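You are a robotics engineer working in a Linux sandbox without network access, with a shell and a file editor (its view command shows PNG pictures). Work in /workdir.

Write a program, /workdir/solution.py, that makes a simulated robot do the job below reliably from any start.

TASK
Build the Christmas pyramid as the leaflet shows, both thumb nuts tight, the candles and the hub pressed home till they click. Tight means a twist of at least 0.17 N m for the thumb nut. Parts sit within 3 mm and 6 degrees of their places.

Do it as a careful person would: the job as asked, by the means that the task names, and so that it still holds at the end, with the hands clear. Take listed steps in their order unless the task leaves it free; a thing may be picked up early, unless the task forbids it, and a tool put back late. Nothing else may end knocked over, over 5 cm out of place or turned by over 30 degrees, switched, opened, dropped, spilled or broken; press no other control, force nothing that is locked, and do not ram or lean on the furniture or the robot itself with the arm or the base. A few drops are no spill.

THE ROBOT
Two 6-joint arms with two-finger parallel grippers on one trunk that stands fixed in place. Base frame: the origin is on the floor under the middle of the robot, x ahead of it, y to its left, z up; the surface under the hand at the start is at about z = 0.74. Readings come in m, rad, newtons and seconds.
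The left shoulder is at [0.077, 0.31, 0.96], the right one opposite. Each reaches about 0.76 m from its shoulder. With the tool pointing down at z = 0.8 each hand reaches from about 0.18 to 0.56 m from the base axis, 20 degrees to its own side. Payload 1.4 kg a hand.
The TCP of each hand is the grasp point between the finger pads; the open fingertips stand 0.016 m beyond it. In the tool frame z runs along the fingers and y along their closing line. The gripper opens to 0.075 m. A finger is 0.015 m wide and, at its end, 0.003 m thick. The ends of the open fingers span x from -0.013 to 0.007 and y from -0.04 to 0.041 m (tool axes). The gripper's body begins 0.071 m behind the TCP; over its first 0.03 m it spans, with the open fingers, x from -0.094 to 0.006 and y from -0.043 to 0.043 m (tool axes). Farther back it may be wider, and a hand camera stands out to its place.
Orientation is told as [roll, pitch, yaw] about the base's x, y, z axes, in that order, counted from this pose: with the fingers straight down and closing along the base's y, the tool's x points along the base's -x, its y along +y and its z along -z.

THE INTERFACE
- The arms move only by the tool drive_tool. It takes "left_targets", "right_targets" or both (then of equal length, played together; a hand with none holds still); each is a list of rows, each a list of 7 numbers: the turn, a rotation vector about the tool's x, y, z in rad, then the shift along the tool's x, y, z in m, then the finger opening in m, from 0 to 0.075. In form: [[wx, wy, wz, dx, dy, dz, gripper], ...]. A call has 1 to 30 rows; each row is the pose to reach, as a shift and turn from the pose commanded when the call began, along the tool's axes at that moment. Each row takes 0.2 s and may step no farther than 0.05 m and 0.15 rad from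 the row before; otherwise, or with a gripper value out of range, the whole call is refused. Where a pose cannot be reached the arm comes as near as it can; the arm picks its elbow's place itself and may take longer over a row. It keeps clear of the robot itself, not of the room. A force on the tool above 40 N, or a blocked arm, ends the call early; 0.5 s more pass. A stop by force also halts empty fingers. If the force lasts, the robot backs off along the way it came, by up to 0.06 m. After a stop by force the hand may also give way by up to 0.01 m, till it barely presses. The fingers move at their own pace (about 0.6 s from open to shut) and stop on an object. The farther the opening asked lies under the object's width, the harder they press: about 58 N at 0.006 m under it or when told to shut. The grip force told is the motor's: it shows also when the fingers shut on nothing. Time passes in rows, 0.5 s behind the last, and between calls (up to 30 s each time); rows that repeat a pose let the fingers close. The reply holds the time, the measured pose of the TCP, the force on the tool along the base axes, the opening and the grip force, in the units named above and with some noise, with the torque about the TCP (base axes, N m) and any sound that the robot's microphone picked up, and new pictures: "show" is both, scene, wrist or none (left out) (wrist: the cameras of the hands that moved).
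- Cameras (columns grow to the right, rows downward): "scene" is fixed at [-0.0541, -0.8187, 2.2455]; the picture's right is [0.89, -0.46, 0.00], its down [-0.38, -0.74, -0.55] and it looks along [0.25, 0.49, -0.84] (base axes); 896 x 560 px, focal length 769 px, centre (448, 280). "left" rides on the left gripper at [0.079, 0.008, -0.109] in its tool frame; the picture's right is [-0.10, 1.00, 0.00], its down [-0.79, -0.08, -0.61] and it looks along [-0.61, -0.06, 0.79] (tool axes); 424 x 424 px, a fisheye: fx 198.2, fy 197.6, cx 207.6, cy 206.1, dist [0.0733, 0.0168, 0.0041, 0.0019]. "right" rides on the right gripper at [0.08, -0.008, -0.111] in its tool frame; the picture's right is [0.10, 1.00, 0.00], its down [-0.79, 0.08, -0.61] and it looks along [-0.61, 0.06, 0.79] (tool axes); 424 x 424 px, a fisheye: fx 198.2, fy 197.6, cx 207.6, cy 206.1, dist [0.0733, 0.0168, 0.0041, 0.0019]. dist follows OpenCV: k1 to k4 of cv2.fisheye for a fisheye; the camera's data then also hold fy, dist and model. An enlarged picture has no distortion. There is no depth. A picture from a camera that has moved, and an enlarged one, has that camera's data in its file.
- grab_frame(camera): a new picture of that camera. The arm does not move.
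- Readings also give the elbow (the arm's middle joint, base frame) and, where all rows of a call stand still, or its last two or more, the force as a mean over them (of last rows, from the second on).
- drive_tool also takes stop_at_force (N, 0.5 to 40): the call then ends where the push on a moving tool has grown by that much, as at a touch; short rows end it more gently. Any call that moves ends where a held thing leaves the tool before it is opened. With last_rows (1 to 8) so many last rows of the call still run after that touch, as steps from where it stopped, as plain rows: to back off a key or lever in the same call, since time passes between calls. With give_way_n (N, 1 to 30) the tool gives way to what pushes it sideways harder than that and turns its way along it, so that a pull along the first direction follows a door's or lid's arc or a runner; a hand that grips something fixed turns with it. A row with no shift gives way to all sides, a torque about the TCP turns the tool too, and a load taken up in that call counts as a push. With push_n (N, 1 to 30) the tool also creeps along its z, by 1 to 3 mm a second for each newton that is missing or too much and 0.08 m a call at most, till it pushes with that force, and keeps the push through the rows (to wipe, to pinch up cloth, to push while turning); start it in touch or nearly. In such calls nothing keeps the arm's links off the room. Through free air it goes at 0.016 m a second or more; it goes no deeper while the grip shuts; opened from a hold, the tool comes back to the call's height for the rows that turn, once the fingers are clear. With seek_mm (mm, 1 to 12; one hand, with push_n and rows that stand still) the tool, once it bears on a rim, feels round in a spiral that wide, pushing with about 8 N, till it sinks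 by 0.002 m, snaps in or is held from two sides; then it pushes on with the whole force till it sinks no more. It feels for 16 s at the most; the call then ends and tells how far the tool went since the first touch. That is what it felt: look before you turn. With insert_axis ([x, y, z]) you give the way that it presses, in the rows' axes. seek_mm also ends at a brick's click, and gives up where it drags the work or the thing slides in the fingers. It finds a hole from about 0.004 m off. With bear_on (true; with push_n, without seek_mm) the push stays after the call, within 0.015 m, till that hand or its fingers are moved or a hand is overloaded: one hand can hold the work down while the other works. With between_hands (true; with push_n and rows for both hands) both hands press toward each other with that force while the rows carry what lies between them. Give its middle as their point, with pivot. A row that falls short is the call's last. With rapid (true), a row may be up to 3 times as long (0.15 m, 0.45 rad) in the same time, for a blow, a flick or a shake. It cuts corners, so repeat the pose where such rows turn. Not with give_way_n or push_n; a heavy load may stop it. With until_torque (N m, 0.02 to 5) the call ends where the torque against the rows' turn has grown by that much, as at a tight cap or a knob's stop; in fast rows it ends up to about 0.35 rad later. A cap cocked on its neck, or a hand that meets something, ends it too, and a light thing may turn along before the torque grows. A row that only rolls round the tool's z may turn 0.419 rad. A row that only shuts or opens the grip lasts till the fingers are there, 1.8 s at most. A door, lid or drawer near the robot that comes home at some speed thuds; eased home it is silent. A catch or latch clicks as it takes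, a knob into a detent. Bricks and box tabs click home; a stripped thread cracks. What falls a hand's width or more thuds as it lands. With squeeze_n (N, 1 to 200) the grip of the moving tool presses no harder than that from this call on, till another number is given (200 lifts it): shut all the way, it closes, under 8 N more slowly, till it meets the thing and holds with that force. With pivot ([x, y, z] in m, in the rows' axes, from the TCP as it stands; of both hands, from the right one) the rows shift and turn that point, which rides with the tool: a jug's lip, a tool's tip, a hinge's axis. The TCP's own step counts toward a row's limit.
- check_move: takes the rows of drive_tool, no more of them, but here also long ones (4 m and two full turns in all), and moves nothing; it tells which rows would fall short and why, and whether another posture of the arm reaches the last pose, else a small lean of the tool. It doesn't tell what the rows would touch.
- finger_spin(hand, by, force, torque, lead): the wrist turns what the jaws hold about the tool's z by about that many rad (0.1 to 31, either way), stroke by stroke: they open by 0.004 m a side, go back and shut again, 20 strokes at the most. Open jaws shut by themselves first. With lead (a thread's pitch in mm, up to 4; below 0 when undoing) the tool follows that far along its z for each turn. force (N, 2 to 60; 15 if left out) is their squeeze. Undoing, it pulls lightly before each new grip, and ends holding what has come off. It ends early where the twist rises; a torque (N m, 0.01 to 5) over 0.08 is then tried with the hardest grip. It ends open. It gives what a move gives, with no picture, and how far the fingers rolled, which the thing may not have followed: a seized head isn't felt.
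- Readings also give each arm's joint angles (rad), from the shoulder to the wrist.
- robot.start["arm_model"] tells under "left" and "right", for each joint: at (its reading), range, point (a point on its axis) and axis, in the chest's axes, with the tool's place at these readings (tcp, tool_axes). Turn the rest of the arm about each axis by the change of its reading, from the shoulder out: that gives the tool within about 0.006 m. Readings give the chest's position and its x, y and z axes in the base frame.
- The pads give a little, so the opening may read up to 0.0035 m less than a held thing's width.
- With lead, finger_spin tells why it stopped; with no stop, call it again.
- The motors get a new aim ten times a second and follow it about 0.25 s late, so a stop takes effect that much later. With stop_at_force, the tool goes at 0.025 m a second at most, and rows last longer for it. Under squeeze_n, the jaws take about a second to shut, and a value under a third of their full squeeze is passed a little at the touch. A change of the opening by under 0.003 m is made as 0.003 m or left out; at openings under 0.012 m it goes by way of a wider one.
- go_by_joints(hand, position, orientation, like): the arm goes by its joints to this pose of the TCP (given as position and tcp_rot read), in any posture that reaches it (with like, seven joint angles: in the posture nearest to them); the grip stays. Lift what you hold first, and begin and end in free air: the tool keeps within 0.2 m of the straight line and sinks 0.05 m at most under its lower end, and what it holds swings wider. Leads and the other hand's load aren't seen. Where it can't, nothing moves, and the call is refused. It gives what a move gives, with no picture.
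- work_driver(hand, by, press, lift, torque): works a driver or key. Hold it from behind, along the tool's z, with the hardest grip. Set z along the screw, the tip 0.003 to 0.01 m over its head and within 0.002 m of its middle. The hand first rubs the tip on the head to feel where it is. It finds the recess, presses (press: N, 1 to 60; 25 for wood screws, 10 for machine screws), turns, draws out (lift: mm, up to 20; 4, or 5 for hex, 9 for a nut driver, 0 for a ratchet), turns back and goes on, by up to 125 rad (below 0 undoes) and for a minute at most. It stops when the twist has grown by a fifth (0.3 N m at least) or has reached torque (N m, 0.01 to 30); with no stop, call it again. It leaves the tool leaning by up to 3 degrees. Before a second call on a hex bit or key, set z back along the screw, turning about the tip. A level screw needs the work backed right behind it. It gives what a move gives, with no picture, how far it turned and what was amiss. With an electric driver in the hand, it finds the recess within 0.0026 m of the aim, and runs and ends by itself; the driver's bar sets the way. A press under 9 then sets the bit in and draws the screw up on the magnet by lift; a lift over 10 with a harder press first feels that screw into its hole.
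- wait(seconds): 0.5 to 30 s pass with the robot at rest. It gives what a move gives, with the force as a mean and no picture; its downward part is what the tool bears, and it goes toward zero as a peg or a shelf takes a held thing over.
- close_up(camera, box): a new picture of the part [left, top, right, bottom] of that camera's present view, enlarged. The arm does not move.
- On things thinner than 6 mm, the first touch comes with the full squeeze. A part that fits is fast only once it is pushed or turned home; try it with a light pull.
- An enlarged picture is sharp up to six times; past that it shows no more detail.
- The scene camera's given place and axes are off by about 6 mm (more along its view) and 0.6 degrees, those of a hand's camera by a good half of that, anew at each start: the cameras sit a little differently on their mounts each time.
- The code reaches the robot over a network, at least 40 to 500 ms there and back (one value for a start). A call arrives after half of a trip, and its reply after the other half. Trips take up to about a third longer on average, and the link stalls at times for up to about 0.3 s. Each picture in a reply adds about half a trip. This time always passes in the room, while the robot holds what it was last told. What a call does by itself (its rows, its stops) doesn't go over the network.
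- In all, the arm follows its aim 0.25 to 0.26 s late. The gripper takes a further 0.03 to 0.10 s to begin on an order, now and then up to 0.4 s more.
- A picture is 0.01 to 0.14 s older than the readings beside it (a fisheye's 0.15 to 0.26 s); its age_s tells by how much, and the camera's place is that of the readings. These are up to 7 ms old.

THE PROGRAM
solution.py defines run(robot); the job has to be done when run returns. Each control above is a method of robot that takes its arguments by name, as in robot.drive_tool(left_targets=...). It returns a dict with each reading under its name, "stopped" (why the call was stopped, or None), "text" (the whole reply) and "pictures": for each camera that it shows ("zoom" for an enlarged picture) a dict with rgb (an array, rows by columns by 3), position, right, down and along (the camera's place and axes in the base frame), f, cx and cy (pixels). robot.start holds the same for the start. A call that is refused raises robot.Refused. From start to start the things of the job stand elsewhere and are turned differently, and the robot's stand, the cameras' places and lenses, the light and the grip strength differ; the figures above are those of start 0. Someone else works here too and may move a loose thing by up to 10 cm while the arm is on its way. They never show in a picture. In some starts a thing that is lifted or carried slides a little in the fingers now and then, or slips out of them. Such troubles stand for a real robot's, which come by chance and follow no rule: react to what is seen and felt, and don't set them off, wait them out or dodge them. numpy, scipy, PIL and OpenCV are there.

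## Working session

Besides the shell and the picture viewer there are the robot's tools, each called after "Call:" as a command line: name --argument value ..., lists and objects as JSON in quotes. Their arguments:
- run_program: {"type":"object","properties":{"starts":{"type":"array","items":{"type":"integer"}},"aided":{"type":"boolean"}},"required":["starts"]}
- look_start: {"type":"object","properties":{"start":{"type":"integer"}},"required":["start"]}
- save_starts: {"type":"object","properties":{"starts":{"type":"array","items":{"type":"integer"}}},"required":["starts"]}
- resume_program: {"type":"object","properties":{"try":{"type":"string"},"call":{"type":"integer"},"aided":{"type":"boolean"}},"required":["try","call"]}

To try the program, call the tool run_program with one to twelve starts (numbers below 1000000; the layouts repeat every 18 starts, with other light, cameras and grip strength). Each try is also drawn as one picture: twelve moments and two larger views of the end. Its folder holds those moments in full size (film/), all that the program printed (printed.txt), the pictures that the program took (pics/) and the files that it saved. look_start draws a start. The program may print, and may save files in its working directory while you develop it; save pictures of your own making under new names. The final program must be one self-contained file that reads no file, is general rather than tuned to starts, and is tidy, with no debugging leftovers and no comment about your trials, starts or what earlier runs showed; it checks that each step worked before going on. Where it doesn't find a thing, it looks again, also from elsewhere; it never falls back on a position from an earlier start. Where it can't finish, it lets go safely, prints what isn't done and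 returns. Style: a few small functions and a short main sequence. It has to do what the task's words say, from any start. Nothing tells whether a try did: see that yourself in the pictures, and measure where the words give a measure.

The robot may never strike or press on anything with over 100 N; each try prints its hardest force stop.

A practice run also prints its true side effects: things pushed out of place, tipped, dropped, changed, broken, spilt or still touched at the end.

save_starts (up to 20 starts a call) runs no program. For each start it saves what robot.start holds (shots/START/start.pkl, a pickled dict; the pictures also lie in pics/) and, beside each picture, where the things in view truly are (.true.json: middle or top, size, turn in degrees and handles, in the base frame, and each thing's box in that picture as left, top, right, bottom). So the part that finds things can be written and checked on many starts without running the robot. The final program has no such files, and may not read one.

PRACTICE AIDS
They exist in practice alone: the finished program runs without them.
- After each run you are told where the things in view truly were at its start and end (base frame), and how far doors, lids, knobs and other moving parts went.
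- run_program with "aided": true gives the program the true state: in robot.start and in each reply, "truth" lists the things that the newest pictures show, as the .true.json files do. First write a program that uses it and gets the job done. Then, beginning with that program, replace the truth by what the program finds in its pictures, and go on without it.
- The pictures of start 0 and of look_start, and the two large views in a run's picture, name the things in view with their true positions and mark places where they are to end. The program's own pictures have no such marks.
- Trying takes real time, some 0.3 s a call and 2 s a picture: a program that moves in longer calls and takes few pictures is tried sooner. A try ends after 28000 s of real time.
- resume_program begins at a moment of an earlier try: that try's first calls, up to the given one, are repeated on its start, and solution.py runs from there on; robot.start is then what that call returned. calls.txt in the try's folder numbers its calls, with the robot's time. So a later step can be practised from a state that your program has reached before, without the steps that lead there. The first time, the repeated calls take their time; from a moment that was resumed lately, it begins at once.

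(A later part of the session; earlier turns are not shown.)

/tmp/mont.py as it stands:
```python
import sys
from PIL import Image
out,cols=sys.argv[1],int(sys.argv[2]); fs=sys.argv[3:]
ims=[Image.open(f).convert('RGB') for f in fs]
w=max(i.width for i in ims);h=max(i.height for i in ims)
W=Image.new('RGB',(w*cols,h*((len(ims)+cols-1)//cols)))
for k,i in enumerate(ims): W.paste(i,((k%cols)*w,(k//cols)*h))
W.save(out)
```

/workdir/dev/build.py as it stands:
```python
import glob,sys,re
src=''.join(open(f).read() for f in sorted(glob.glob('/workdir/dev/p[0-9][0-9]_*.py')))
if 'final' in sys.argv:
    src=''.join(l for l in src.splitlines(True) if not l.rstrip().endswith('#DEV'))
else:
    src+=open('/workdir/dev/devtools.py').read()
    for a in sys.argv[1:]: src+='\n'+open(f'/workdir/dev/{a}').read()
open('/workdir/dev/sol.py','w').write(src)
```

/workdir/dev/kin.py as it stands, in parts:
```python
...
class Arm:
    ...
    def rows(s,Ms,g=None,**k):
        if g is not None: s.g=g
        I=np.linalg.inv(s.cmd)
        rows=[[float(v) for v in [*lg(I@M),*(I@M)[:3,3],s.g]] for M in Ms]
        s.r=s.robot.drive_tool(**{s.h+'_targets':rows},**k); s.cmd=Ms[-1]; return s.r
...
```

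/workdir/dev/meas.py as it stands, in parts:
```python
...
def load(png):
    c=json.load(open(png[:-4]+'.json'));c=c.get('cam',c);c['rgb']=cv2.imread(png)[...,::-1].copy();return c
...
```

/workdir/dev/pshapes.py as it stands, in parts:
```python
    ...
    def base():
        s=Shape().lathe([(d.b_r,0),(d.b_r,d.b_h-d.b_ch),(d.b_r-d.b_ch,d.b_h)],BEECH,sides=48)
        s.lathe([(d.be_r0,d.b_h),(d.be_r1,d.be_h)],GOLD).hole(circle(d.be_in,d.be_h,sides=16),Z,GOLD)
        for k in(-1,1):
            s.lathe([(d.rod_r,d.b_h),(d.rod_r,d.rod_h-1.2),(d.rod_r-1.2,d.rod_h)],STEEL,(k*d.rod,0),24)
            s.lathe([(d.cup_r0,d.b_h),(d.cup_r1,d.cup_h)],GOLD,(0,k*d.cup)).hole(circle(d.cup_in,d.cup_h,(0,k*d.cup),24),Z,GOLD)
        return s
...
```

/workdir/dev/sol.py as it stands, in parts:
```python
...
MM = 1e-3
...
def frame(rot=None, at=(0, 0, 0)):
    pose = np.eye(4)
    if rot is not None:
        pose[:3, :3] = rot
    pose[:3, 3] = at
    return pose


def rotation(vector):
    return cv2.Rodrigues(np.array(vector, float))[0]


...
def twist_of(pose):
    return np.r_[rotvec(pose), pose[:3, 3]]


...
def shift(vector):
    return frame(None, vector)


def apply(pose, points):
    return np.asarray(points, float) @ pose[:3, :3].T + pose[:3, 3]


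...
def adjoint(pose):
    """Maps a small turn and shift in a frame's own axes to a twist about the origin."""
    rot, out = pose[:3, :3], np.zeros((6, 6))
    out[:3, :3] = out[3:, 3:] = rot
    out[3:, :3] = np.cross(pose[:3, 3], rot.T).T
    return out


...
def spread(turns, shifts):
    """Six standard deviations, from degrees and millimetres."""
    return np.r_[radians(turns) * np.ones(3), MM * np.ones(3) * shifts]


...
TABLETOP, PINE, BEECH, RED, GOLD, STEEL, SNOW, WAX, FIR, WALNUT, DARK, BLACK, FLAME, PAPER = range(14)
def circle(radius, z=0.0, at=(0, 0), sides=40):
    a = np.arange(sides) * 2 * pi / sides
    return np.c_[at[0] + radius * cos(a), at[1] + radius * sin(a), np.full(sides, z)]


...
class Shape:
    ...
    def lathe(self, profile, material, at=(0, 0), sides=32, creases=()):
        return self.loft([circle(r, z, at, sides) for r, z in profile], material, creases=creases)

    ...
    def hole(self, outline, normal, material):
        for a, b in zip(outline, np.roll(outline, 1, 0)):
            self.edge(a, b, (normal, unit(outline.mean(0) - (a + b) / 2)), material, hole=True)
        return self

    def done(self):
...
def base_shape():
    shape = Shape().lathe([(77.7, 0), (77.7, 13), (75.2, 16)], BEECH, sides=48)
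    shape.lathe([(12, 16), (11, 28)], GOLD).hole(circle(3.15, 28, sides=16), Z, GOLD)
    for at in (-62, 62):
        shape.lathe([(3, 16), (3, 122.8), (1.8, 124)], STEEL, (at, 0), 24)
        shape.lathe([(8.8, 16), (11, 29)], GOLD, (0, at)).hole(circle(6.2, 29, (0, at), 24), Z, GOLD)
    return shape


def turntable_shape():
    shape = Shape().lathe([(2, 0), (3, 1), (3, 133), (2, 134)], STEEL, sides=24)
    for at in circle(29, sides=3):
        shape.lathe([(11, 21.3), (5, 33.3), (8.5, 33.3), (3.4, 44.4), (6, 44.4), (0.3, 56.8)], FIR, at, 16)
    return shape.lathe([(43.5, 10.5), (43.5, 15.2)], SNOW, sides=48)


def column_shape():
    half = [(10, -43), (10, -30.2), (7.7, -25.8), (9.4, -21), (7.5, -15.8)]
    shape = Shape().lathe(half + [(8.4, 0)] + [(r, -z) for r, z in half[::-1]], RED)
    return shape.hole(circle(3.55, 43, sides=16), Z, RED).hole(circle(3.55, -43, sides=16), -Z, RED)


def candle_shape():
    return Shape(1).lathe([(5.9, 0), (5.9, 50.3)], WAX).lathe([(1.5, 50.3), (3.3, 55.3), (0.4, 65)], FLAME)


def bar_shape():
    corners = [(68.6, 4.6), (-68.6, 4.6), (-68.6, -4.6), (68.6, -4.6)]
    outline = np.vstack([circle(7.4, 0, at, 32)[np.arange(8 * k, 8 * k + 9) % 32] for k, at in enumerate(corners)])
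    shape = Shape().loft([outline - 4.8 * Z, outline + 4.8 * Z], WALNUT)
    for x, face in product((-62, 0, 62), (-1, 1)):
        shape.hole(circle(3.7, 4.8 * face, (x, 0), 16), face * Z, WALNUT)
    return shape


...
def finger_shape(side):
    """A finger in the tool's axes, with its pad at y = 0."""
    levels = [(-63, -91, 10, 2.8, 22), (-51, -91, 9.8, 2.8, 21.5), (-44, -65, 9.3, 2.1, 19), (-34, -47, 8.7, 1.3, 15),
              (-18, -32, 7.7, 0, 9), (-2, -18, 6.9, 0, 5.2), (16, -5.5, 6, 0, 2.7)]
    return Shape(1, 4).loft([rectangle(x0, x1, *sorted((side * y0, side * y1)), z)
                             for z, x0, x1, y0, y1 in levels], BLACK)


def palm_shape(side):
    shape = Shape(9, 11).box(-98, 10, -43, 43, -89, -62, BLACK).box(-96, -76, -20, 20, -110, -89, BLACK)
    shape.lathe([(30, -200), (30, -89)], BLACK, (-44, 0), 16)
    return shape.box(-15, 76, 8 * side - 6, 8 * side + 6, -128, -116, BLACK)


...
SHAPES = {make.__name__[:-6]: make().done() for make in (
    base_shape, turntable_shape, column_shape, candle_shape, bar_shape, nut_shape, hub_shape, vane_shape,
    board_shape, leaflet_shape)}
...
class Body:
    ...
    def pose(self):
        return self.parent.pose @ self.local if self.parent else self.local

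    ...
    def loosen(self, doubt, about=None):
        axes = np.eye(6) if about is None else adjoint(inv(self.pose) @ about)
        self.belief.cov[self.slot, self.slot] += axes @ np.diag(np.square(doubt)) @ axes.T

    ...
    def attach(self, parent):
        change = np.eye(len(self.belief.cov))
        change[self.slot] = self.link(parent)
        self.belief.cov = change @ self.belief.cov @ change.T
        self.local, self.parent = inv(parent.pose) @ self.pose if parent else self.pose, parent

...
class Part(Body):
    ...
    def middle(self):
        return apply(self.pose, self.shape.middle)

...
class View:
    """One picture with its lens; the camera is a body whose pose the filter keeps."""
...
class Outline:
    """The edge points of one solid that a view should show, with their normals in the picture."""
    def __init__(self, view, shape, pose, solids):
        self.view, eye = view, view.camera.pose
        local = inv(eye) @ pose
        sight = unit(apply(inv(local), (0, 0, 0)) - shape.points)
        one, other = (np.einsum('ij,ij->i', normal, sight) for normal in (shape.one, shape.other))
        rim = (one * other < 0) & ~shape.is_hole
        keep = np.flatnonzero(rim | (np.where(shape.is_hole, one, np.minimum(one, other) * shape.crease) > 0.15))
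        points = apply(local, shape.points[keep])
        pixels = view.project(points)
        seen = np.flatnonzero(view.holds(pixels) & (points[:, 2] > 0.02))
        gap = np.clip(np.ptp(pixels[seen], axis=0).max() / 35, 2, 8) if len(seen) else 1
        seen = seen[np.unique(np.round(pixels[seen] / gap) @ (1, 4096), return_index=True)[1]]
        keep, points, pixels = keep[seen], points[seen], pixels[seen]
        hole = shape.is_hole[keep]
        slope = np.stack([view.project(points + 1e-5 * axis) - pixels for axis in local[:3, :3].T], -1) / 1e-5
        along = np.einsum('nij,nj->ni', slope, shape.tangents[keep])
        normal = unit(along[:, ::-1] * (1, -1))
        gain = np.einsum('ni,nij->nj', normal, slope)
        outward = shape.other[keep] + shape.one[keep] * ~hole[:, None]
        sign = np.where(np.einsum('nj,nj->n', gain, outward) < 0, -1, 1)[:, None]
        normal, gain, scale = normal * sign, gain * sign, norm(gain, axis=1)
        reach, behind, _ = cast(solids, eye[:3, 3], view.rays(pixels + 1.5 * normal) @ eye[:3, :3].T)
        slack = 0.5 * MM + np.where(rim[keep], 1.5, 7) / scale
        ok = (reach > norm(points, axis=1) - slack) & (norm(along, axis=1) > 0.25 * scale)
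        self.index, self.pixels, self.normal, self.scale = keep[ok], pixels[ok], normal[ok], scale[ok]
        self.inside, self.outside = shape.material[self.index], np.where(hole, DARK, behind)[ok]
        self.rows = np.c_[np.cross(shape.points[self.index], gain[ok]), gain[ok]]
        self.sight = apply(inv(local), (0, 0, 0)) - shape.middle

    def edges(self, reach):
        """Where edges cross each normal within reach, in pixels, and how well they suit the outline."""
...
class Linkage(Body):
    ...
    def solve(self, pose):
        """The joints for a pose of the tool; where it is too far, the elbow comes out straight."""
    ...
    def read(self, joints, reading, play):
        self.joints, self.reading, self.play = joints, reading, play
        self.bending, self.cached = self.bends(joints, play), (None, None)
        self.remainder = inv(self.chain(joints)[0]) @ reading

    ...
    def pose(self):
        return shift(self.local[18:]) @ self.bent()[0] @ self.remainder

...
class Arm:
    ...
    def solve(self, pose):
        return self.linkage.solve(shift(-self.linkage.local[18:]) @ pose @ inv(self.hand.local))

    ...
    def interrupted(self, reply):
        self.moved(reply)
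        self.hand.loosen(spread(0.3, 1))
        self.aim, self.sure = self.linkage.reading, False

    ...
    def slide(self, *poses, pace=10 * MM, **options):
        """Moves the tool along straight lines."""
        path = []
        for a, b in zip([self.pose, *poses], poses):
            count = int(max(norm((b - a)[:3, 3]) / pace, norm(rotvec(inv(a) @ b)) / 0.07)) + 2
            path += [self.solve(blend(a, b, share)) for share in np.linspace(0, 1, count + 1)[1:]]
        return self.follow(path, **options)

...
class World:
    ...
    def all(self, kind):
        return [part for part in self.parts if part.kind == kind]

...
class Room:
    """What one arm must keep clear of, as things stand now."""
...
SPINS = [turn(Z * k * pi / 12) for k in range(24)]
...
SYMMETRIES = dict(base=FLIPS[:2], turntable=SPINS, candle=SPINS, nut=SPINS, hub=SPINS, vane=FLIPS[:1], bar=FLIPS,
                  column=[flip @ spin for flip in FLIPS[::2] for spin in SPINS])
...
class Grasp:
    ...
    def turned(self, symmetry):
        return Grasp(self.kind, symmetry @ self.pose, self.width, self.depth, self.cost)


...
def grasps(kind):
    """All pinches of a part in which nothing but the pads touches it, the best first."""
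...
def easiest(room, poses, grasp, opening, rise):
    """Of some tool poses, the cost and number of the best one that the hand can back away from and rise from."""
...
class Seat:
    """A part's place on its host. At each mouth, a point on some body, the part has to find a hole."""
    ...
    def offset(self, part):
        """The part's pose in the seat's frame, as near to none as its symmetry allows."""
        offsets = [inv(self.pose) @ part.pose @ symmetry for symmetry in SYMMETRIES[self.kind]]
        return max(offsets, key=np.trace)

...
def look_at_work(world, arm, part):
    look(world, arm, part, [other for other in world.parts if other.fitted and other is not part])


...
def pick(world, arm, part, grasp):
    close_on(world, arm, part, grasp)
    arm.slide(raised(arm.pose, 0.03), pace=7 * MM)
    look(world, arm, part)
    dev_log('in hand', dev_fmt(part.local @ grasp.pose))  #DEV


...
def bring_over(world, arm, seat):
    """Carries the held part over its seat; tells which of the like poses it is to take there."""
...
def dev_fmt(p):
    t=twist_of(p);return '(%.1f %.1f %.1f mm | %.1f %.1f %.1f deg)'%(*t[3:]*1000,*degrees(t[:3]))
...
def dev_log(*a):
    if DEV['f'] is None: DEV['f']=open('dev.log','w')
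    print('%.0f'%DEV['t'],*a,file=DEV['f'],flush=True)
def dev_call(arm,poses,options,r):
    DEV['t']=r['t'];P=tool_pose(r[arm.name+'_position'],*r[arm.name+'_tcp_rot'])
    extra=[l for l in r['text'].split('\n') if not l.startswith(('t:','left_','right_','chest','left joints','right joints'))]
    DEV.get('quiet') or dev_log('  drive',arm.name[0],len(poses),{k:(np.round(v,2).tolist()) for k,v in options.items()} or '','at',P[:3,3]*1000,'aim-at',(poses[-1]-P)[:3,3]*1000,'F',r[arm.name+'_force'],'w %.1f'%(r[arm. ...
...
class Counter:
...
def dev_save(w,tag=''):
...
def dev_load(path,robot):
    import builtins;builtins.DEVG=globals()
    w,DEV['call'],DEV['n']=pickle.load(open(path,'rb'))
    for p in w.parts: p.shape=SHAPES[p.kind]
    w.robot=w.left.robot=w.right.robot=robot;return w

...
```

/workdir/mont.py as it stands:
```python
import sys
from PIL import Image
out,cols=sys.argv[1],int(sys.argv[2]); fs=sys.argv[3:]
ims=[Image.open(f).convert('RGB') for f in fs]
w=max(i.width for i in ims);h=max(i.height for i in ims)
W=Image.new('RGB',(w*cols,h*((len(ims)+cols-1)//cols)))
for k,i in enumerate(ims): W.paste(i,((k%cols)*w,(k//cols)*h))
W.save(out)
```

```bash
cd /workdir/dev; cat > refit.py <<'E'
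"""python3 refit.py kinds(comma) rundirs... : refits numeric literals of the shape functions on logged views"""
import sys,ast,copy
import sol
from sol import *
kinds=sys.argv[1].split(',');src=open('/workdir/dev/p03_parts.py').read();tree=ast.parse(src)
funcs={f.name[:-6]:f for f in tree.body if isinstance(f,ast.FunctionDef)}
def consts(f): return [n for n in ast.walk(f) if isinstance(n,ast.Constant) and type(n.value) in(int,float)]
class Fast(Shape):
    def cover(s,*a): pass
def build(k,fast=True):
    g=dict(sol.__dict__)
    if fast: g['Shape']=Fast
    exec(compile(ast.Module([funcs[k]],[]),'x','exec'),g);s=g[k+'_shape']()
    return np.vstack(s.edges)[:,:3] if fast else s.done()
SEATS=dict(turntable=[(0,0,18)],candle=[(0,62,19),(0,-62,19)],column=[(62,0,59),(-62,0,59)],bar=[(0,0,107)])
TIE=dict(turntable=((2,2,99),(.2,.2,.1)),candle=((.7,.7,99),(.15,.15,.1)),column=((.4,.4,99),(.3,.3,.1)),bar=((.2,.2,.4),(.3,.3,.1)))
par=[]
for k in kinds:
    p0=build(k)
    for n in consts(funcs[k]):
        v=n.value
        if v==0 or (k,abs(v)) in eval(os.environ.get('FIX','[]')): continue
        n.value=v+1e-4
        try:
            p=build(k);ok=p.shape==p0.shape and 1e-9<np.abs(p-p0).max()<3e-7
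        except Exception: ok=False
        n.value=v
        if ok: par.append((k,n,v))
def views():
    for d in sys.argv[2:]:
        f=open(d+'/views.pkl','rb')
        while 1:
            try: v=pickle.load(f)
            except EOFError: break
            if v['bend'] is None: yield v
V=list(views());print(len(V),'views',len(par),'params')
HAND={s:(palm_shape(s).done(),) for s in(-1,1)};FING=[finger_shape(s).done() for s in(-1,1)]
class Cam: pass
for it in range(4):
    shapes=dict(SHAPES);D={}
    for k in kinds:
        shapes[k]=build(k,False);p0=build(k);D[k]=np.zeros((len(p0),3,len(par)))
        for j,(kk,n,v) in enumerate(par):
            if kk==k:
                n.value+=1e-4;p=build(k);n.value-=1e-4
                if p.shape==p0.shape: D[k][...,j]=(p-p0)/1e-4
    H=np.eye(len(par))/.7**2;g=np.array([(v-n.value)/.7**2 for _,n,v in par]);rms={k:[] for k in kinds}
    for v in V:
        view=View(dict(rgb=cv2.imdecode(v['png'],1),f=v['focal'][0],fy=v['focal'][1],cx=v['centre'][0]+.5,cy=v['centre'][1]+.5),Cam(),v['white']);view.camera.pose=v['cam']
        P=v['parts'];use=[i for i,(k,p,f) in enumerate(P) if f and k in kinds]
        if not use: continue
        for inner in range(2):
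            solids=[(shapes[k],p) for k,p,_ in P]+[x for s,p,f in v['hands'] for x in[(HAND[s][0],p),*zip(FING,f)]]
            n=6*len(use);A=np.zeros((n+len(par),)*2);b=np.zeros(n+len(par))
            for u,i in enumerate(use):
                k,p,_=P[i];sl=slice(6*u,6*u+6);A[sl,sl]+=np.diag(spread(3,5)**-2.)
                o=Outline(view,shapes[k],p,solids)
                if len(o.rows)>10:
                    place,st=o.edges(5);m=st*np.exp(-.5*(place/np.maximum(1.3,.25e-3*o.scale[:,None]))**2);tot=m.sum(1);off=(m*place).sum(1)/(tot+1e-9)
                    wt=tot/(tot+.03)/((.4**2+(.06e-3*o.scale)**2)*max(1,len(off)/60))
                    J=np.zeros((len(off),len(b)));J[:,sl]=o.rows;J[:,n:]=np.einsum('ni,nij->nj',o.rows[:,3:],D[k][o.index])
                    A+=J.T*wt@J;b+=J.T@(wt*off)
                    if inner: rms[k].append(np.average(tot/(tot+.06)))
                hosts=[j for j,h in enumerate(use) if P[h][0]=='base']
                if hosts and k in SEATS:
                    Bp=P[use[hosts[0]]][1]
                    for s in SEATS[k]:
                        r=inv(Bp@shift(np.array(s)*MM))@p
                        if norm(r[:3,3])<.004 and not any(norm(p[:3,3]-hp[:3,3])<.1 and abs((inv(hp)@p)[1,3])<.001 and abs(norm((f[0]-f[1])[:3,3])-dict(turntable=.005,candle=.011,column=.019,bar=.023)[k])<.003 for _,hp,f in v['hands']):
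                            sym=max(SYMMETRIES[k],key=lambda S:np.trace(r@S));L=np.zeros((6,len(b)));ad=adjoint(inv(Bp@shift(np.array(s)*MM)))
                            L[:,sl]=ad@adjoint(p);L[:,6*hosts[0]:6*hosts[0]+6]=-ad@adjoint(Bp);W=np.diag(spread(*map(np.array,TIE[k]))**-2.)
                            A+=L.T@W@L;b-=L.T@W@twist_of(r@sym)
            x=np.linalg.solve(A[:n,:n],b[:n])
            for u,i in enumerate(use): P[i]=(P[i][0],P[i][1]@frame(rotation(x[6*u:6*u+3]),x[6*u+3:6*u+6]),True)
        K=A[n:,:n]@inv(A[:n,:n]);H+=A[n:,n:]-K@A[:n,n:];g+=b[n:]-K@b[:n]
    d=np.linalg.solve(H,g);sd=np.sqrt(np.diag(inv(H)))
    for (k,n,v),x in zip(par,d): n.value+=float(x)
    print(it,{k:(len(r),round(np.mean(r),3)) for k,r in rms.items() if r},np.abs(d).max())
lines=src.split('\n')
for (k,n,v),s in sorted(zip(par,sd),key=lambda t:(t[0][1].lineno,-t[0][1].col_offset)):
    l=lines[n.lineno-1];lines[n.lineno-1]=l[:n.end_col_offset]+'>%.2f%s'%(n.value,'?' if s>.15 else '')+l[n.end_col_offset:]
for k in kinds: print('\n'.join(lines[funcs[k].lineno-1:funcs[k].end_lineno]))
E
export PYTHONPATH=$PYTHONPATH:/workdir/dev; time FIX="[('base',62),('base',124),('bar',62),('turntable',134),('column',43)]" python3 refit.py base,turntable,column,candle,bar ../runs/014_start10 ../runs/014_start3
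```

```text
94 views 77 params
0 {'base': (52, np.float64(0.807)), 'turntable': (58, np.float64(0.829)), 'column': (47, np.float64(0.796)), 'candle': (84, np.float64(0.803)), 'bar': (9, np.float64(0.836))} 1.6201270473844365
1 {'base': (52, np.float64(0.813)), 'turntable': (58, np.float64(0.836)), 'column': (47, np.float64(0.799)), 'candle': (84, np.float64(0.801)), 'bar': (9, np.float64(0.849))} 1.4850353050857854
2 {'base': (52, np.float64(0.819)), 'turntable': (58, np.float64(0.839)), 'column': (47, np.float64(0.798)), 'candle': (84, np.float64(0.802)), 'bar': (9, np.float64(0.85))} 2.3651566060883478
3 {'base': (52, np.float64(0.808)), 'turntable': (58, np.float64(0.839)), 'column': (47, np.float64(0.798)), 'candle': (84, np.float64(0.803)), 'bar': (9, np.float64(0.85))} 1.027738025409921
def base_shape():
    shape = Shape().lathe([(77.7>77.61, 0), (77.7>77.76, 13>12.61), (75.2>75.97?, 16>15.16?)], BEECH, sides=48)
    shape.lathe([(12>12.00?, 16>16.00?), (11>11.00?, 28>28.00?)], GOLD).hole(circle(3.15>3.03?, 28>28.01?, sides=16), Z, GOLD)
    for at in (-62, 62):
        shape.lathe([(3>2.91, 16>15.31?), (3>2.94, 122.8>122.08), (1.8>1.69, 124)], STEEL, (at, 0), 24)
        shape.lathe([(8.8>8.43, 16>15.00?), (11>11.06, 29>28.77)], GOLD, (0, at)).hole(circle(6.2>6.16, 29>28.87, (0, at), 24), Z, GOLD)
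    return shape
def turntable_shape():
    shape = Shape().lathe([(2>2.00?, 0), (3>2.75, 1>1.00?), (3>3.00, 133>132.11), (2>1.50, 134)], STEEL, sides=24)
    for at in circle(29>29.03, sides=3):
        shape.lathe([(11>11.15, 21.3>21.02), (5>5.14?, 33.3>33.37?), (8.5>8.58, 33.3>33.48), (3.4>2.56?, 44.4>43.91?), (6>5.95, 44.4>44.30), (0.3>0.62, 56.8>55.88?)], FIR, at, 16)
    return shape.lathe([(43.5>44.01, 10.5>13.78), (43.5>43.82, 15.2>14.96)], SNOW, sides=48)
def column_shape():
    half = [(10>9.81, -43), (10>9.90, -30.2>29.95), (7.7>7.80, -25.8>25.90), (9.4>9.38, -21>21.00), (7.5>7.41, -15.8>15.36)]
    shape = Shape().lathe(half + [(8.4>8.29, 0)] + [(r, -z) for r, z in half[::-1]], RED)
    return shape.hole(circle(3.55>3.63, 43, sides=16), Z, RED).hole(circle(3.55>3.55?, -43, sides=16), -Z, RED)
def candle_shape():
    return Shape(1).lathe([(5.9>5.98, 0), (5.9>5.89, 50.3>49.48)], WAX).lathe([(1.5>1.63, 50.3>49.32?), (3.3>3.25, 55.3>53.92), (0.4>0.66, 65>63.28)], FLAME)
def bar_shape():
    corners = [(68.6>68.74?, 4.6>5.69), (-68.6>69.66, 4.6>5.88), (-68.6>69.66, -4.6>5.76), (68.6>68.45?, -4.6>5.56)]
    outline = np.vstack([circle(7.4>6.15, 0, at, 32)[np.arange(8 * k, 8 * k + 9) % 32] for k, at in enumerate(corners)])
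    shape = Shape().loft([outline - 4.8 * Z, outline + 4.8 * Z], WALNUT)
    for x, face in product((-62, 0, 62), (-1, 1)):
        shape.hole(circle(3.7>3.71, 4.8>5.14? * face, (x, 0), 16), face * Z, WALNUT)
    return shape
real	0m21.688s
user	0m20.835s
sys	0m0.363s
```

```bash
cd /workdir/runs/014_start3; python3 ../../mont.py /tmp/m.png 4 v020.jpg v026.jpg v039.jpg v040.jpg v043.jpg v050.jpg v056.jpg v060.jpg; ls v*.jpg | tail -1
```

```text
v060.jpg
```

View /tmp/m.png

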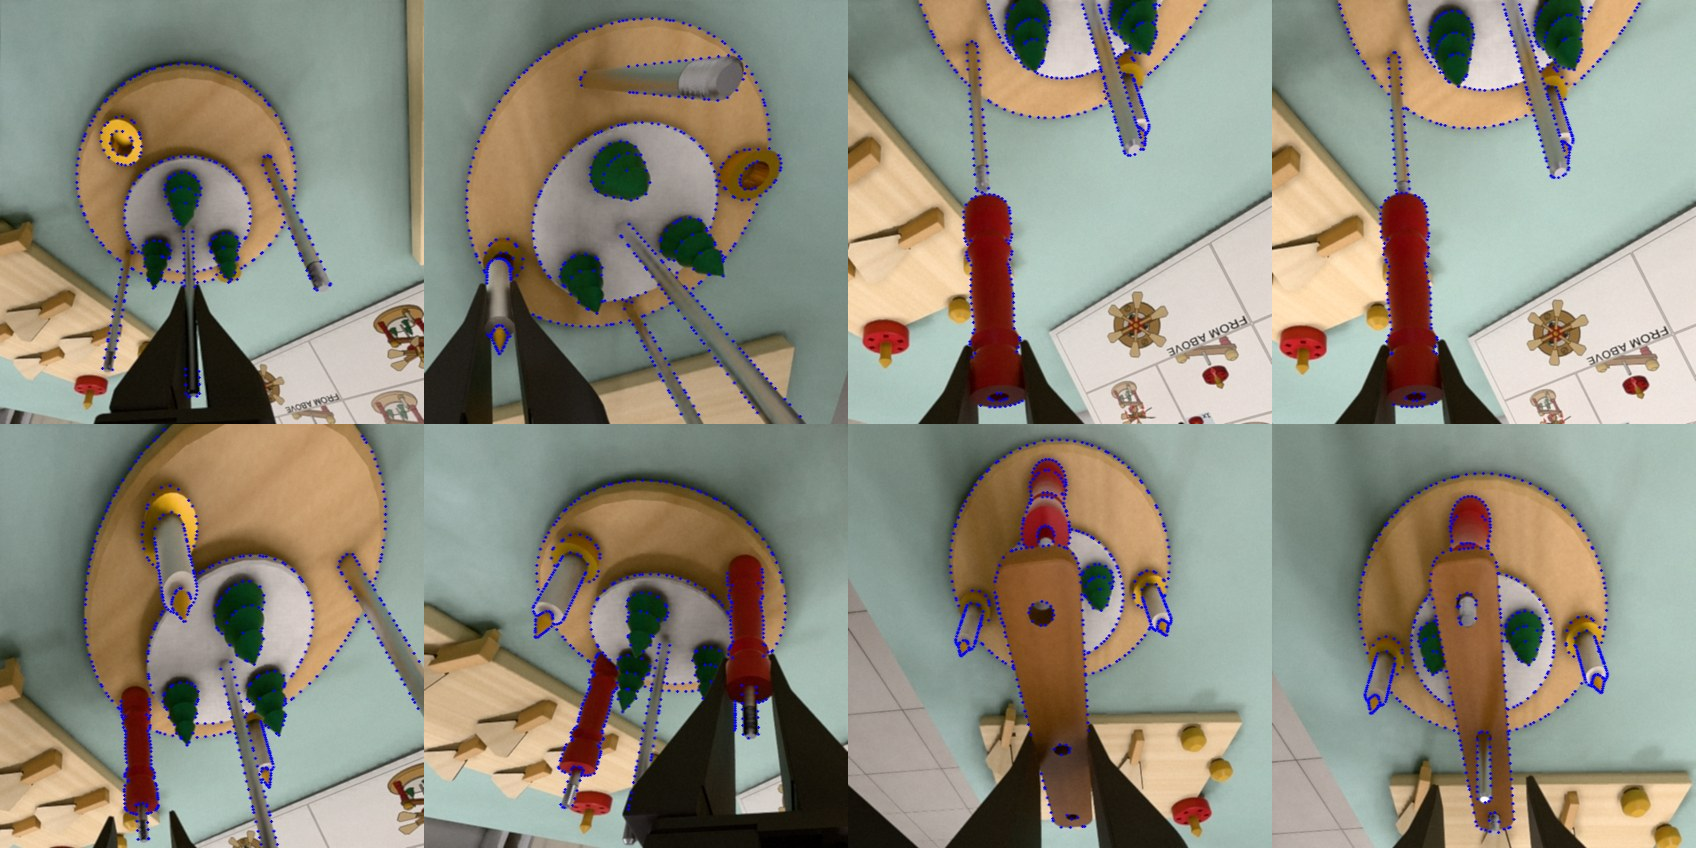

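```bash
cd /workdir/dev; python3 - <<'E'
s=open('p03_parts.py').read()
s=s.replace("[(77.7, 0), (77.7, 13), (75.2, 16)]","[(77.65, 0), (77.7, 12.7), (75.6, 15.5)]").replace("[(12, 16), (11, 28)]","[(12, 15.5), (11, 28)]").replace("[(3, 16), (3, 122.8), (1.8, 124)]","[(2.93, 15.5), (2.93, 122.1), (1.7, 124)]").replace("[(8.8, 16), (11, 29)], GOLD, (0, at)).hole(circle(6.2, 29,","[(8.5, 15.5), (11.05, 28.8)], GOLD, (0, at)).hole(circle(6.15, 28.8,")
s=s.replace("[(2, 0), (3, 1), (3, 133), (2, 134)]","[(1.5, 0), (2.95, 1.9), (2.95, 132.1), (1.5, 134)]").replace("[(11, 21.3), (5, 33.3), (8.5, 33.3), (3.4, 44.4), (6, 44.4), (0.3, 56.8)]","[(11.1, 21.1), (5.1, 33.4), (8.55, 33.4), (2.8, 44.3), (6, 44.3), (0.5, 56.2)]").replace("[(43.5, 10.5), (43.5, 15.2)], SNOW, sides=48)","[(43.6, 10.5), (43.6, 15)], SNOW, sides=48, creases=(1,))")
s=s.replace("[(10, -43), (10, -30.2), (7.7, -25.8), (9.4, -21), (7.5, -15.8)]","[(9.2, -43), (9.9, -42.2), (9.9, -30), (7.8, -25.9), (9.4, -21), (7.4, -15.4)]").replace("(8.4, 0)","(8.3, 0)").replace("circle(3.55","circle(3.6")
s=s.replace("[(5.9, 0), (5.9, 50.3)], WAX).lathe([(1.5, 50.3), (3.3, 55.3), (0.4, 65)]","[(5.9, 0), (5.9, 50)], WAX).lathe([(1.6, 50), (3.25, 54.4), (0.6, 64)]")
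s=s.replace("""    corners = [(68.6, 4.6), (-68.6, 4.6), (-68.6, -4.6), (68.6, -4.6)]
    outline = np.vstack([circle(7.4,""","""    corners = np.array([(1, 1), (-1, 1), (-1, -1), (1, -1)]) * (69.7, 5.75)
    outline = np.vstack([circle(6.15,""").replace("4.8","5")
open('p03_parts.py','w').write(s)
s=open('refit.py').read().replace("(0,62,19),(0,-62,19)","(0,62,18.5),(0,-62,18.5)").replace("0,59)","0,58.6)").replace("0,107)","0,106.6)").replace("round(np.mean(r),3)","round(float(np.mean(r)),3)");open('refit.py','w').write(s)
s=open('x4.py').read().replace("y,19)","y,18.5)").replace("0,59)","0,58.6)").replace("0,107)","0,106.6)");open('x4.py','w').write(s)
E
export PYTHONPATH=$PYTHONPATH:/workdir/dev; python3 build.py x4.py;  FIX="[('base',62),('base',124),('bar',62),('bar',1),('turntable',134),('column',43)]" python3 refit.py base,turntable,column,candle,bar ../runs/014_start10 ../runs/014_start3 | tail -22
cat > x5.py <<'E'
exec(open('/workdir/dev/x4.py').read().split('def run')[0])
def spin(w,arm,**k):
    r=w.robot.finger_spin(hand=arm.name,**k);dev_call(arm,[arm.aim],k,r);dev_log(r[arm.name+'_joint angles'],r[arm.name+'_wrist_torque'])
    arm.interrupted(r);arm.opening=arm.width;return r
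def run(robot):
    w=dev_load('/workdir/runs/014_start3/w0151.pkl',Counter(robot));arm=w.right
    tt=w.all('turntable')[0]
    seat=max([Seat('nut',w.base,shift([x,0,.1116]),12.4) for x in(.062,-.062)],key=lambda s:-s.pose[1,3])
    part=min(w.all('nut'),key=lambda p:p.middle[0])
    g=grasps('nut')[0];turned=[g.turned(s) for s in SPINS]
    c,k=easiest(Room(w,arm),[part.pose@t.pose for t in turned],g,g.wide,.03);dev_log(c,k)
    pick(w,arm,part,turned[k]);sym=bring_over(w,arm,seat);body,point=seat.mouths[0]
    over=lambda h: frame((seat.pose@sym)[:3,:3],apply(body.pose,point)+h*MM*Z)@inv(part.local)
    for i in range(4):
        arm.slide(over(5),pace=5*MM,free=False);look_at_work(w,arm,part);dev_log('hover',dev_fmt(seat.offset(part)))
        arm.slide(over(2.5),over(-7),pace=2.5*MM,free=False);dev_log('PECK',dev_fmt(seat.offset(part)))
        look_at_work(w,arm,part);dev_log('PECK seen',dev_fmt(seat.offset(part)));dev_save(w,'pecked')
    for i in range(3):
        spin(w,arm,by=6.28,lead=1)
        if arm.held: part.attach(w.base);arm.held=None;part.fitted=True
        part.loosen(spread(2,(1,1,2)));w.base.loosen(spread((.1,.1,5),(4,4,.1)))
        look_at_work(w,arm,part);dev_log('SPUN',dev_fmt(seat.offset(part)),dev_fmt(w.base.pose),dev_fmt(inv(arm.pose)@part.pose));dev_save(w,'spun')
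E
python3 build.py x5.py && cp sol.py ../solution.py
```

```text
    for at in (-62, 62):
        shape.lathe([(2.93>2.91, 15.5>15.05?), (2.93>2.94, 122.1>121.75), (1.7>1.46, 124)], STEEL, (at, 0), 24)
        shape.lathe([(8.5>8.19, 15.5>13.37?), (11.05>11.06, 28.8>28.55)], GOLD, (0, at)).hole(circle(6.15>6.17, 28.8>28.65, (0, at), 24), Z, GOLD)
    return shape
def turntable_shape():
    shape = Shape().lathe([(1.5>1.50?, 0), (2.95>2.76, 1.9>1.90?), (2.95>2.99, 132.1>132.09), (1.5>1.49, 134)], STEEL, sides=24)
    for at in circle(29>29.00, sides=3):
        shape.lathe([(11.1>11.14, 21.1>20.89), (5.1>5.03?, 33.4>33.36?), (8.55>8.56, 33.4>33.40), (2.8>2.30?, 44.3>44.01?), (6>5.93, 44.3>44.25), (0.5>0.72, 56.2>55.64?)], FIR, at, 16)
    return shape.lathe([(43.6>43.98, 10.5>13.70), (43.6>43.93, 15>14.38)], SNOW, sides=48, creases=(1,))
def column_shape():
    half = [(9.2>9.20?, -43), (9.9>9.79, -42.2>43.09), (9.9>9.91, -30>30.00), (7.8>7.88, -25.9>25.84), (9.4>9.39, -21>21.04), (7.4>7.44, -15.4>15.34)]
    shape = Shape().lathe(half + [(8.3>8.30, 0)] + [(r, -z) for r, z in half[::-1]], RED)
    return shape.hole(circle(3.6>3.64, 43, sides=16), Z, RED).hole(circle(3.6>3.60?, -43, sides=16), -Z, RED)
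def candle_shape():
    return Shape(1).lathe([(5.9>5.98, 0), (5.9>5.89, 50>49.74)], WAX).lathe([(1.6>1.66, 50>49.65?), (3.25>3.25, 54.4>54.17), (0.6>0.64, 64>63.60)], FLAME)
def bar_shape():
    corners = np.array([(1, 1), (-1, 1), (-1, -1), (1, -1)]) * (69.7>69.63, 5.75>5.81)
    outline = np.vstack([circle(6.15>6.15, 0, at, 32)[np.arange(8 * k, 8 * k + 9) % 32] for k, at in enumerate(corners)])
    shape = Shape().loft([outline - 5>4.78? * Z, outline + 5>4.11? * Z], WALNUT)
    for x, face in product((-62, 0, 62), (-1, 1)):
        shape.hole(circle(3.7>3.70, 5>5.01? * face, (x, 0), 16), face * Z, WALNUT)
    return shape
```

Call:
resume_program --try "014_start3" --call 151

```text
start 3: the program crashed; ended at 325 s after 28 calls; force stops 0; side effects: pyramid bridge is still touched; picture: runs/015_start3/film.png
truly, at the start (base frame, m): pyramid base middle [0.418, 0.012, 0.802], turned -91.0 degrees; turntable middle [0.535, 0.305, 0.813], turned -90.0 degrees; column middle [0.497, 0.2, 0.789], turned -90.0 degrees; column middle [0.563, 0.2, 0.789], turned -90.0 degrees; cross bar middle [0.331, 0.363, 0.761], turned -76.0 degrees; vane middle [0.338, -0.137, 0.762], turned -112.0 degrees; vane middle [0.334, -0.273, 0.762], turned -96.0 degrees; vane middle [0.412, -0.178, 0.762], turned -96.0 degrees; vane middle [0.402, -0.28, 0.762], turned -96.0 degrees; vane middle [0.48, -0.185, 0.762], turned -96.0 degrees; vane middle [0.47, -0.287, 0.762], turned -96.0 degrees; thumb nut middle [0.541, -0.148, 0.768], turned -141.0 degrees; battery candle middle [0.425, 0.3, 0.776], turned -90.0 degrees; thumb nut middle [0.586, -0.209, 0.768], turned -104.0 degrees; battery candle middle [0.425, 0.22, 0.776], turned -90.0 degrees; vane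 hub middle [0.573, -0.314, 0.781], turned -110.0 degrees
truly, at the end (base frame, m): pyramid base middle [0.414, 0.004, 0.802], turned -92.0 degrees; turntable middle [0.414, 0.005, 0.825], turned -121.0 degrees; column middle [0.411, -0.057, 0.799], turned -100.0 degrees; column middle [0.416, 0.066, 0.799], turned -99.0 degrees; cross bar middle [0.414, 0.004, 0.847], turned -93.0 degrees; vane middle [0.338, -0.137, 0.762], turned -112.0 degrees; vane middle [0.334, -0.273, 0.762], turned -96.0 degrees; vane middle [0.412, -0.178, 0.762], turned -96.0 degrees; vane middle [0.402, -0.28, 0.762], turned -96.0 degrees; vane middle [0.48, -0.185, 0.762], turned -96.0 degrees; vane middle [0.47, -0.287, 0.762], turned -96.0 degrees; thumb nut middle [0.412, -0.058, 0.87], turned -146.0 degrees; battery candle middle [0.476, 0.002, 0.791], turned -18.0 degrees; thumb nut middle [0.586, -0.209, 0.768], turned -104.0 degrees; battery candle middle [0.352, 0.007, 0.791], turned 141.0 degrees; vane hub middle [0.573, -0.314, 0.781], turned -110.0 degrees
Traceback (most recent call last):
  File "solution.py", line 1310, in run
    look_at_work(w,arm,part);dev_log('SPUN',dev_fmt(seat.offset(part)),dev_fmt(w.base.pose),dev_fmt(inv(arm.pose)@part.pose));dev_save(w,'spun')
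    ~~~~~~~~~~~~^^^^^^^^^^^^
  File "solution.py", line 1109, in look_at_work
    look(world, arm, part, [other for other in world.parts if other.fitted and other is not part])
    ~~~~^^^^^^^^^^^^^^^^^^^^^^^^^^^^^^^^^^^^^^^^^^^^^^^^^^^^^^^^^^^^^^^^^^^^^^^^^^^^^^^^^^^^^^^^^^
  File "solution.py", line 1105, in look
    raise Trouble(f'the {part.kind} is not seen where it should be')
<run_path>.Trouble: the nut is not seen where it should be
```

```bash
cd /workdir/runs/015_start3; grep -v "miss" dev.log | cut -c1-420 | sed 's/ | cand[^|]*//g; s/ | colu[^|]*//g; s/ | turn[^|]*//g' | tail -42; python3 ../../mont.py /tmp/m.png 4 $(ls v*.jpg | tail -8)
```

```text
266   drive r 1 {'squeeze_n': 40} at [ 538.3 -146.4  775.3] aim-at [0.64 1.14 0.21] F [-14.4, -3.2, 0.3] w 24.1 20.1 
268   drive r 6  at [ 534.8 -147.   798.2] aim-at [ 4.95  1.94 14.8 ] F [-8.1, -2.5, -2.3] w 23.8 34.3 
268 see v063 nut 0.84/96 s1.5 d1.4/0.2
268 in hand (-0.2 0.3 -2.4 mm | 0.2 -0.2 -0.2 deg)
268 travel right 0 [4. 4.]
271   drive r 10  at [414.6 -47.9 895.7] aim-at [-2.38 -1.52  6.13] F [7.0, 3.3, 0.8] w 23.8 34.2 
271 see v064 base 0.88/52 s3.2 d2.7/0.6| bar 0.86/120 s3.7 d1.3/0.2| nut 0.77/93 s0.8 d0.5/0.1
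272   drive r 3  at [415.9 -49.4 887.6] aim-at [0.67 0.47 4.37] F [4.6, 3.3, 0.5] w 23.8 34.2 
272 see v065 base 0.85/39 s1.3 d0.6/0.1| bar 0.85/116 s3.8 d1.1/0.3| colu 0.85/12 s1.0 d0.2/0.8| nut 0.77/97 s0.9 d0.5/0.1
272 hover (-0.2 -1.2 17.0 mm | -0.5 -0.2 0.0 deg)
275   drive r 7  at [417.4 -50.3 877.5] aim-at [-0.59 -2.3  -8.76] F [1.1, 0.3, 2.2] w 23.8 34.8 
275 PECK (0.6 0.4 7.1 mm | 0.1 0.2 -0.0 deg)
275 see v066 base 0.83/32 s2.5 d1.3/0.2| bar 0.87/105 s4.6 d1.0/0.4| colu 0.84/30 s3.7 d1.1/0.7| nut 0.73/94 s1.2 d0.6/0.1
275 PECK seen (-0.5 -0.1 8.0 mm | 0.2 0.4 -0.3 deg)
275 SAVED call 165 pecked
277   drive r 3  at [417.1 -51.  880.8] aim-at [ 0.42 -1.31  3.67] F [-7.6, -3.4, -2.2] w 23.8 34.5 
277 see v067 base 0.82/38 s4.5 d2.0/0.3| bar 0.86/105 s2.7 d0.7/0.1| colu 0.87/22 s1.2 d0.2/0.7| nut 0.74/99 s0.9 d0.3/0.0
277 hover (-0.3 -0.2 10.2 mm | -0.5 -0.3 -0.3 deg)
279   drive r 8  at [418.1 -51.9 876.3] aim-at [-1.01 -1.66 -7.37] F [7.8, 5.0, 6.2] w 23.8 34.9 
279 PECK (0.3 0.1 5.8 mm | -0.3 -0.2 0.3 deg)
279 see v068 base 0.85/28 s1.1 d0.3/0.1| bar 0.87/102 s3.6 d0.8/0.1| colu 0.81/30 s1.8 d0.4/0.5| nut 0.73/100 s1.2 d0.4/0.1
279 PECK seen (-0.1 -0.4 6.7 mm | -0.3 -0.2 0.2 deg)
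279 SAVED call 169 pecked
281   drive r 4  at [417.5 -52.3 884.3] aim-at [ 3.19 -0.33 11.05] F [5.2, 2.8, -1.2] w 23.8 34.9 
281 see v069 base 0.88/34 s3.2 d1.4/0.2| bar 0.86/105 s2.6 d0.3/0.2| colu 0.87/18 s1.3 d0.1/0.8| nut 0.74/92 s1.2 d0.3/0.0
281 hover (-0.1 -0.6 13.5 mm | -0.3 -0.2 -0.0 deg)
284   drive r 7  at [418.2 -52.9 876.1] aim-at [-0.05 -2.28 -7.68] F [-2.5, -1.0, 1.2] w 23.8 34.7 
284 PECK (0.6 0.1 6.2 mm | -0.0 0.0 -0.0 deg)
284 see v070 base 0.86/33 s1.5 d0.7/0.1| bar 0.87/110 s2.5 d0.5/0.1| colu 0.83/32 s0.9 d0.1/0.8| nut 0.73/97 s1.1 d0.3/0.1
284 PECK seen (-0.1 -0.2 6.7 mm | -0.0 0.0 -0.1 deg)
284 SAVED call 173 pecked
286   drive r 4  at [419.8 -54.8 886.7] aim-at [1.34 0.04 9.21] F [6.4, 4.7, -1.1] w 23.8 34.0 
286 see v071 MOVED | base 0.86/42 s1.8 d3.5/0.3| bar 0.85/120 s2.8 d0.2/0.3| colu 0.83/25 s0.4 d0.1/0.5| nut 0.75/91 s1.1 d0.1/0.1
286 hover (-1.6 2.4 16.2 mm | 0.2 -0.8 0.3 deg)
288   drive r 8  at [416.9 -56.8 876.5] aim-at [-1.13  0.02 -7.59] F [7.7, 4.9, 4.5] w 23.8 34.7 
288 PECK (0.8 -0.4 6.8 mm | -0.1 -0.0 0.1 deg)
288 see v072 base 0.82/32 s1.9 d1.1/0.1| bar 0.87/103 s2.6 d0.3/0.2| colu 0.84/29 s1.6 d0.3/0.2| nut 0.73/99 s0.8 d0.2/0.0
288 PECK seen (-0.1 -0.1 6.9 mm | -0.1 0.0 0.3 deg)
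288 SAVED call 177 pecked
324   drive r 1 {'by': 6.28, 'lead': 1} at [409.8 -66.7 847.8] aim-at [ 5.97  9.92 21.11] F [0.9, 0.5, -0.4] w 23.4 15.7 the arm has no room for the strokes fingers rolled: 0.75 strokes: 4 stopped: the arm has no room for the strokes
324 [0.485, 0.599, 0.0, 1.578, 0.991, 1.548, 2.044] [-0.05, -0.04, 0.06]
324 see v073 base 0.73/103 s1.4 d4.9/1.2| bar 0.77/101 s6.0 d0.8/0.7| nut 0.38/56 s3.8 d6.3/2.2
```

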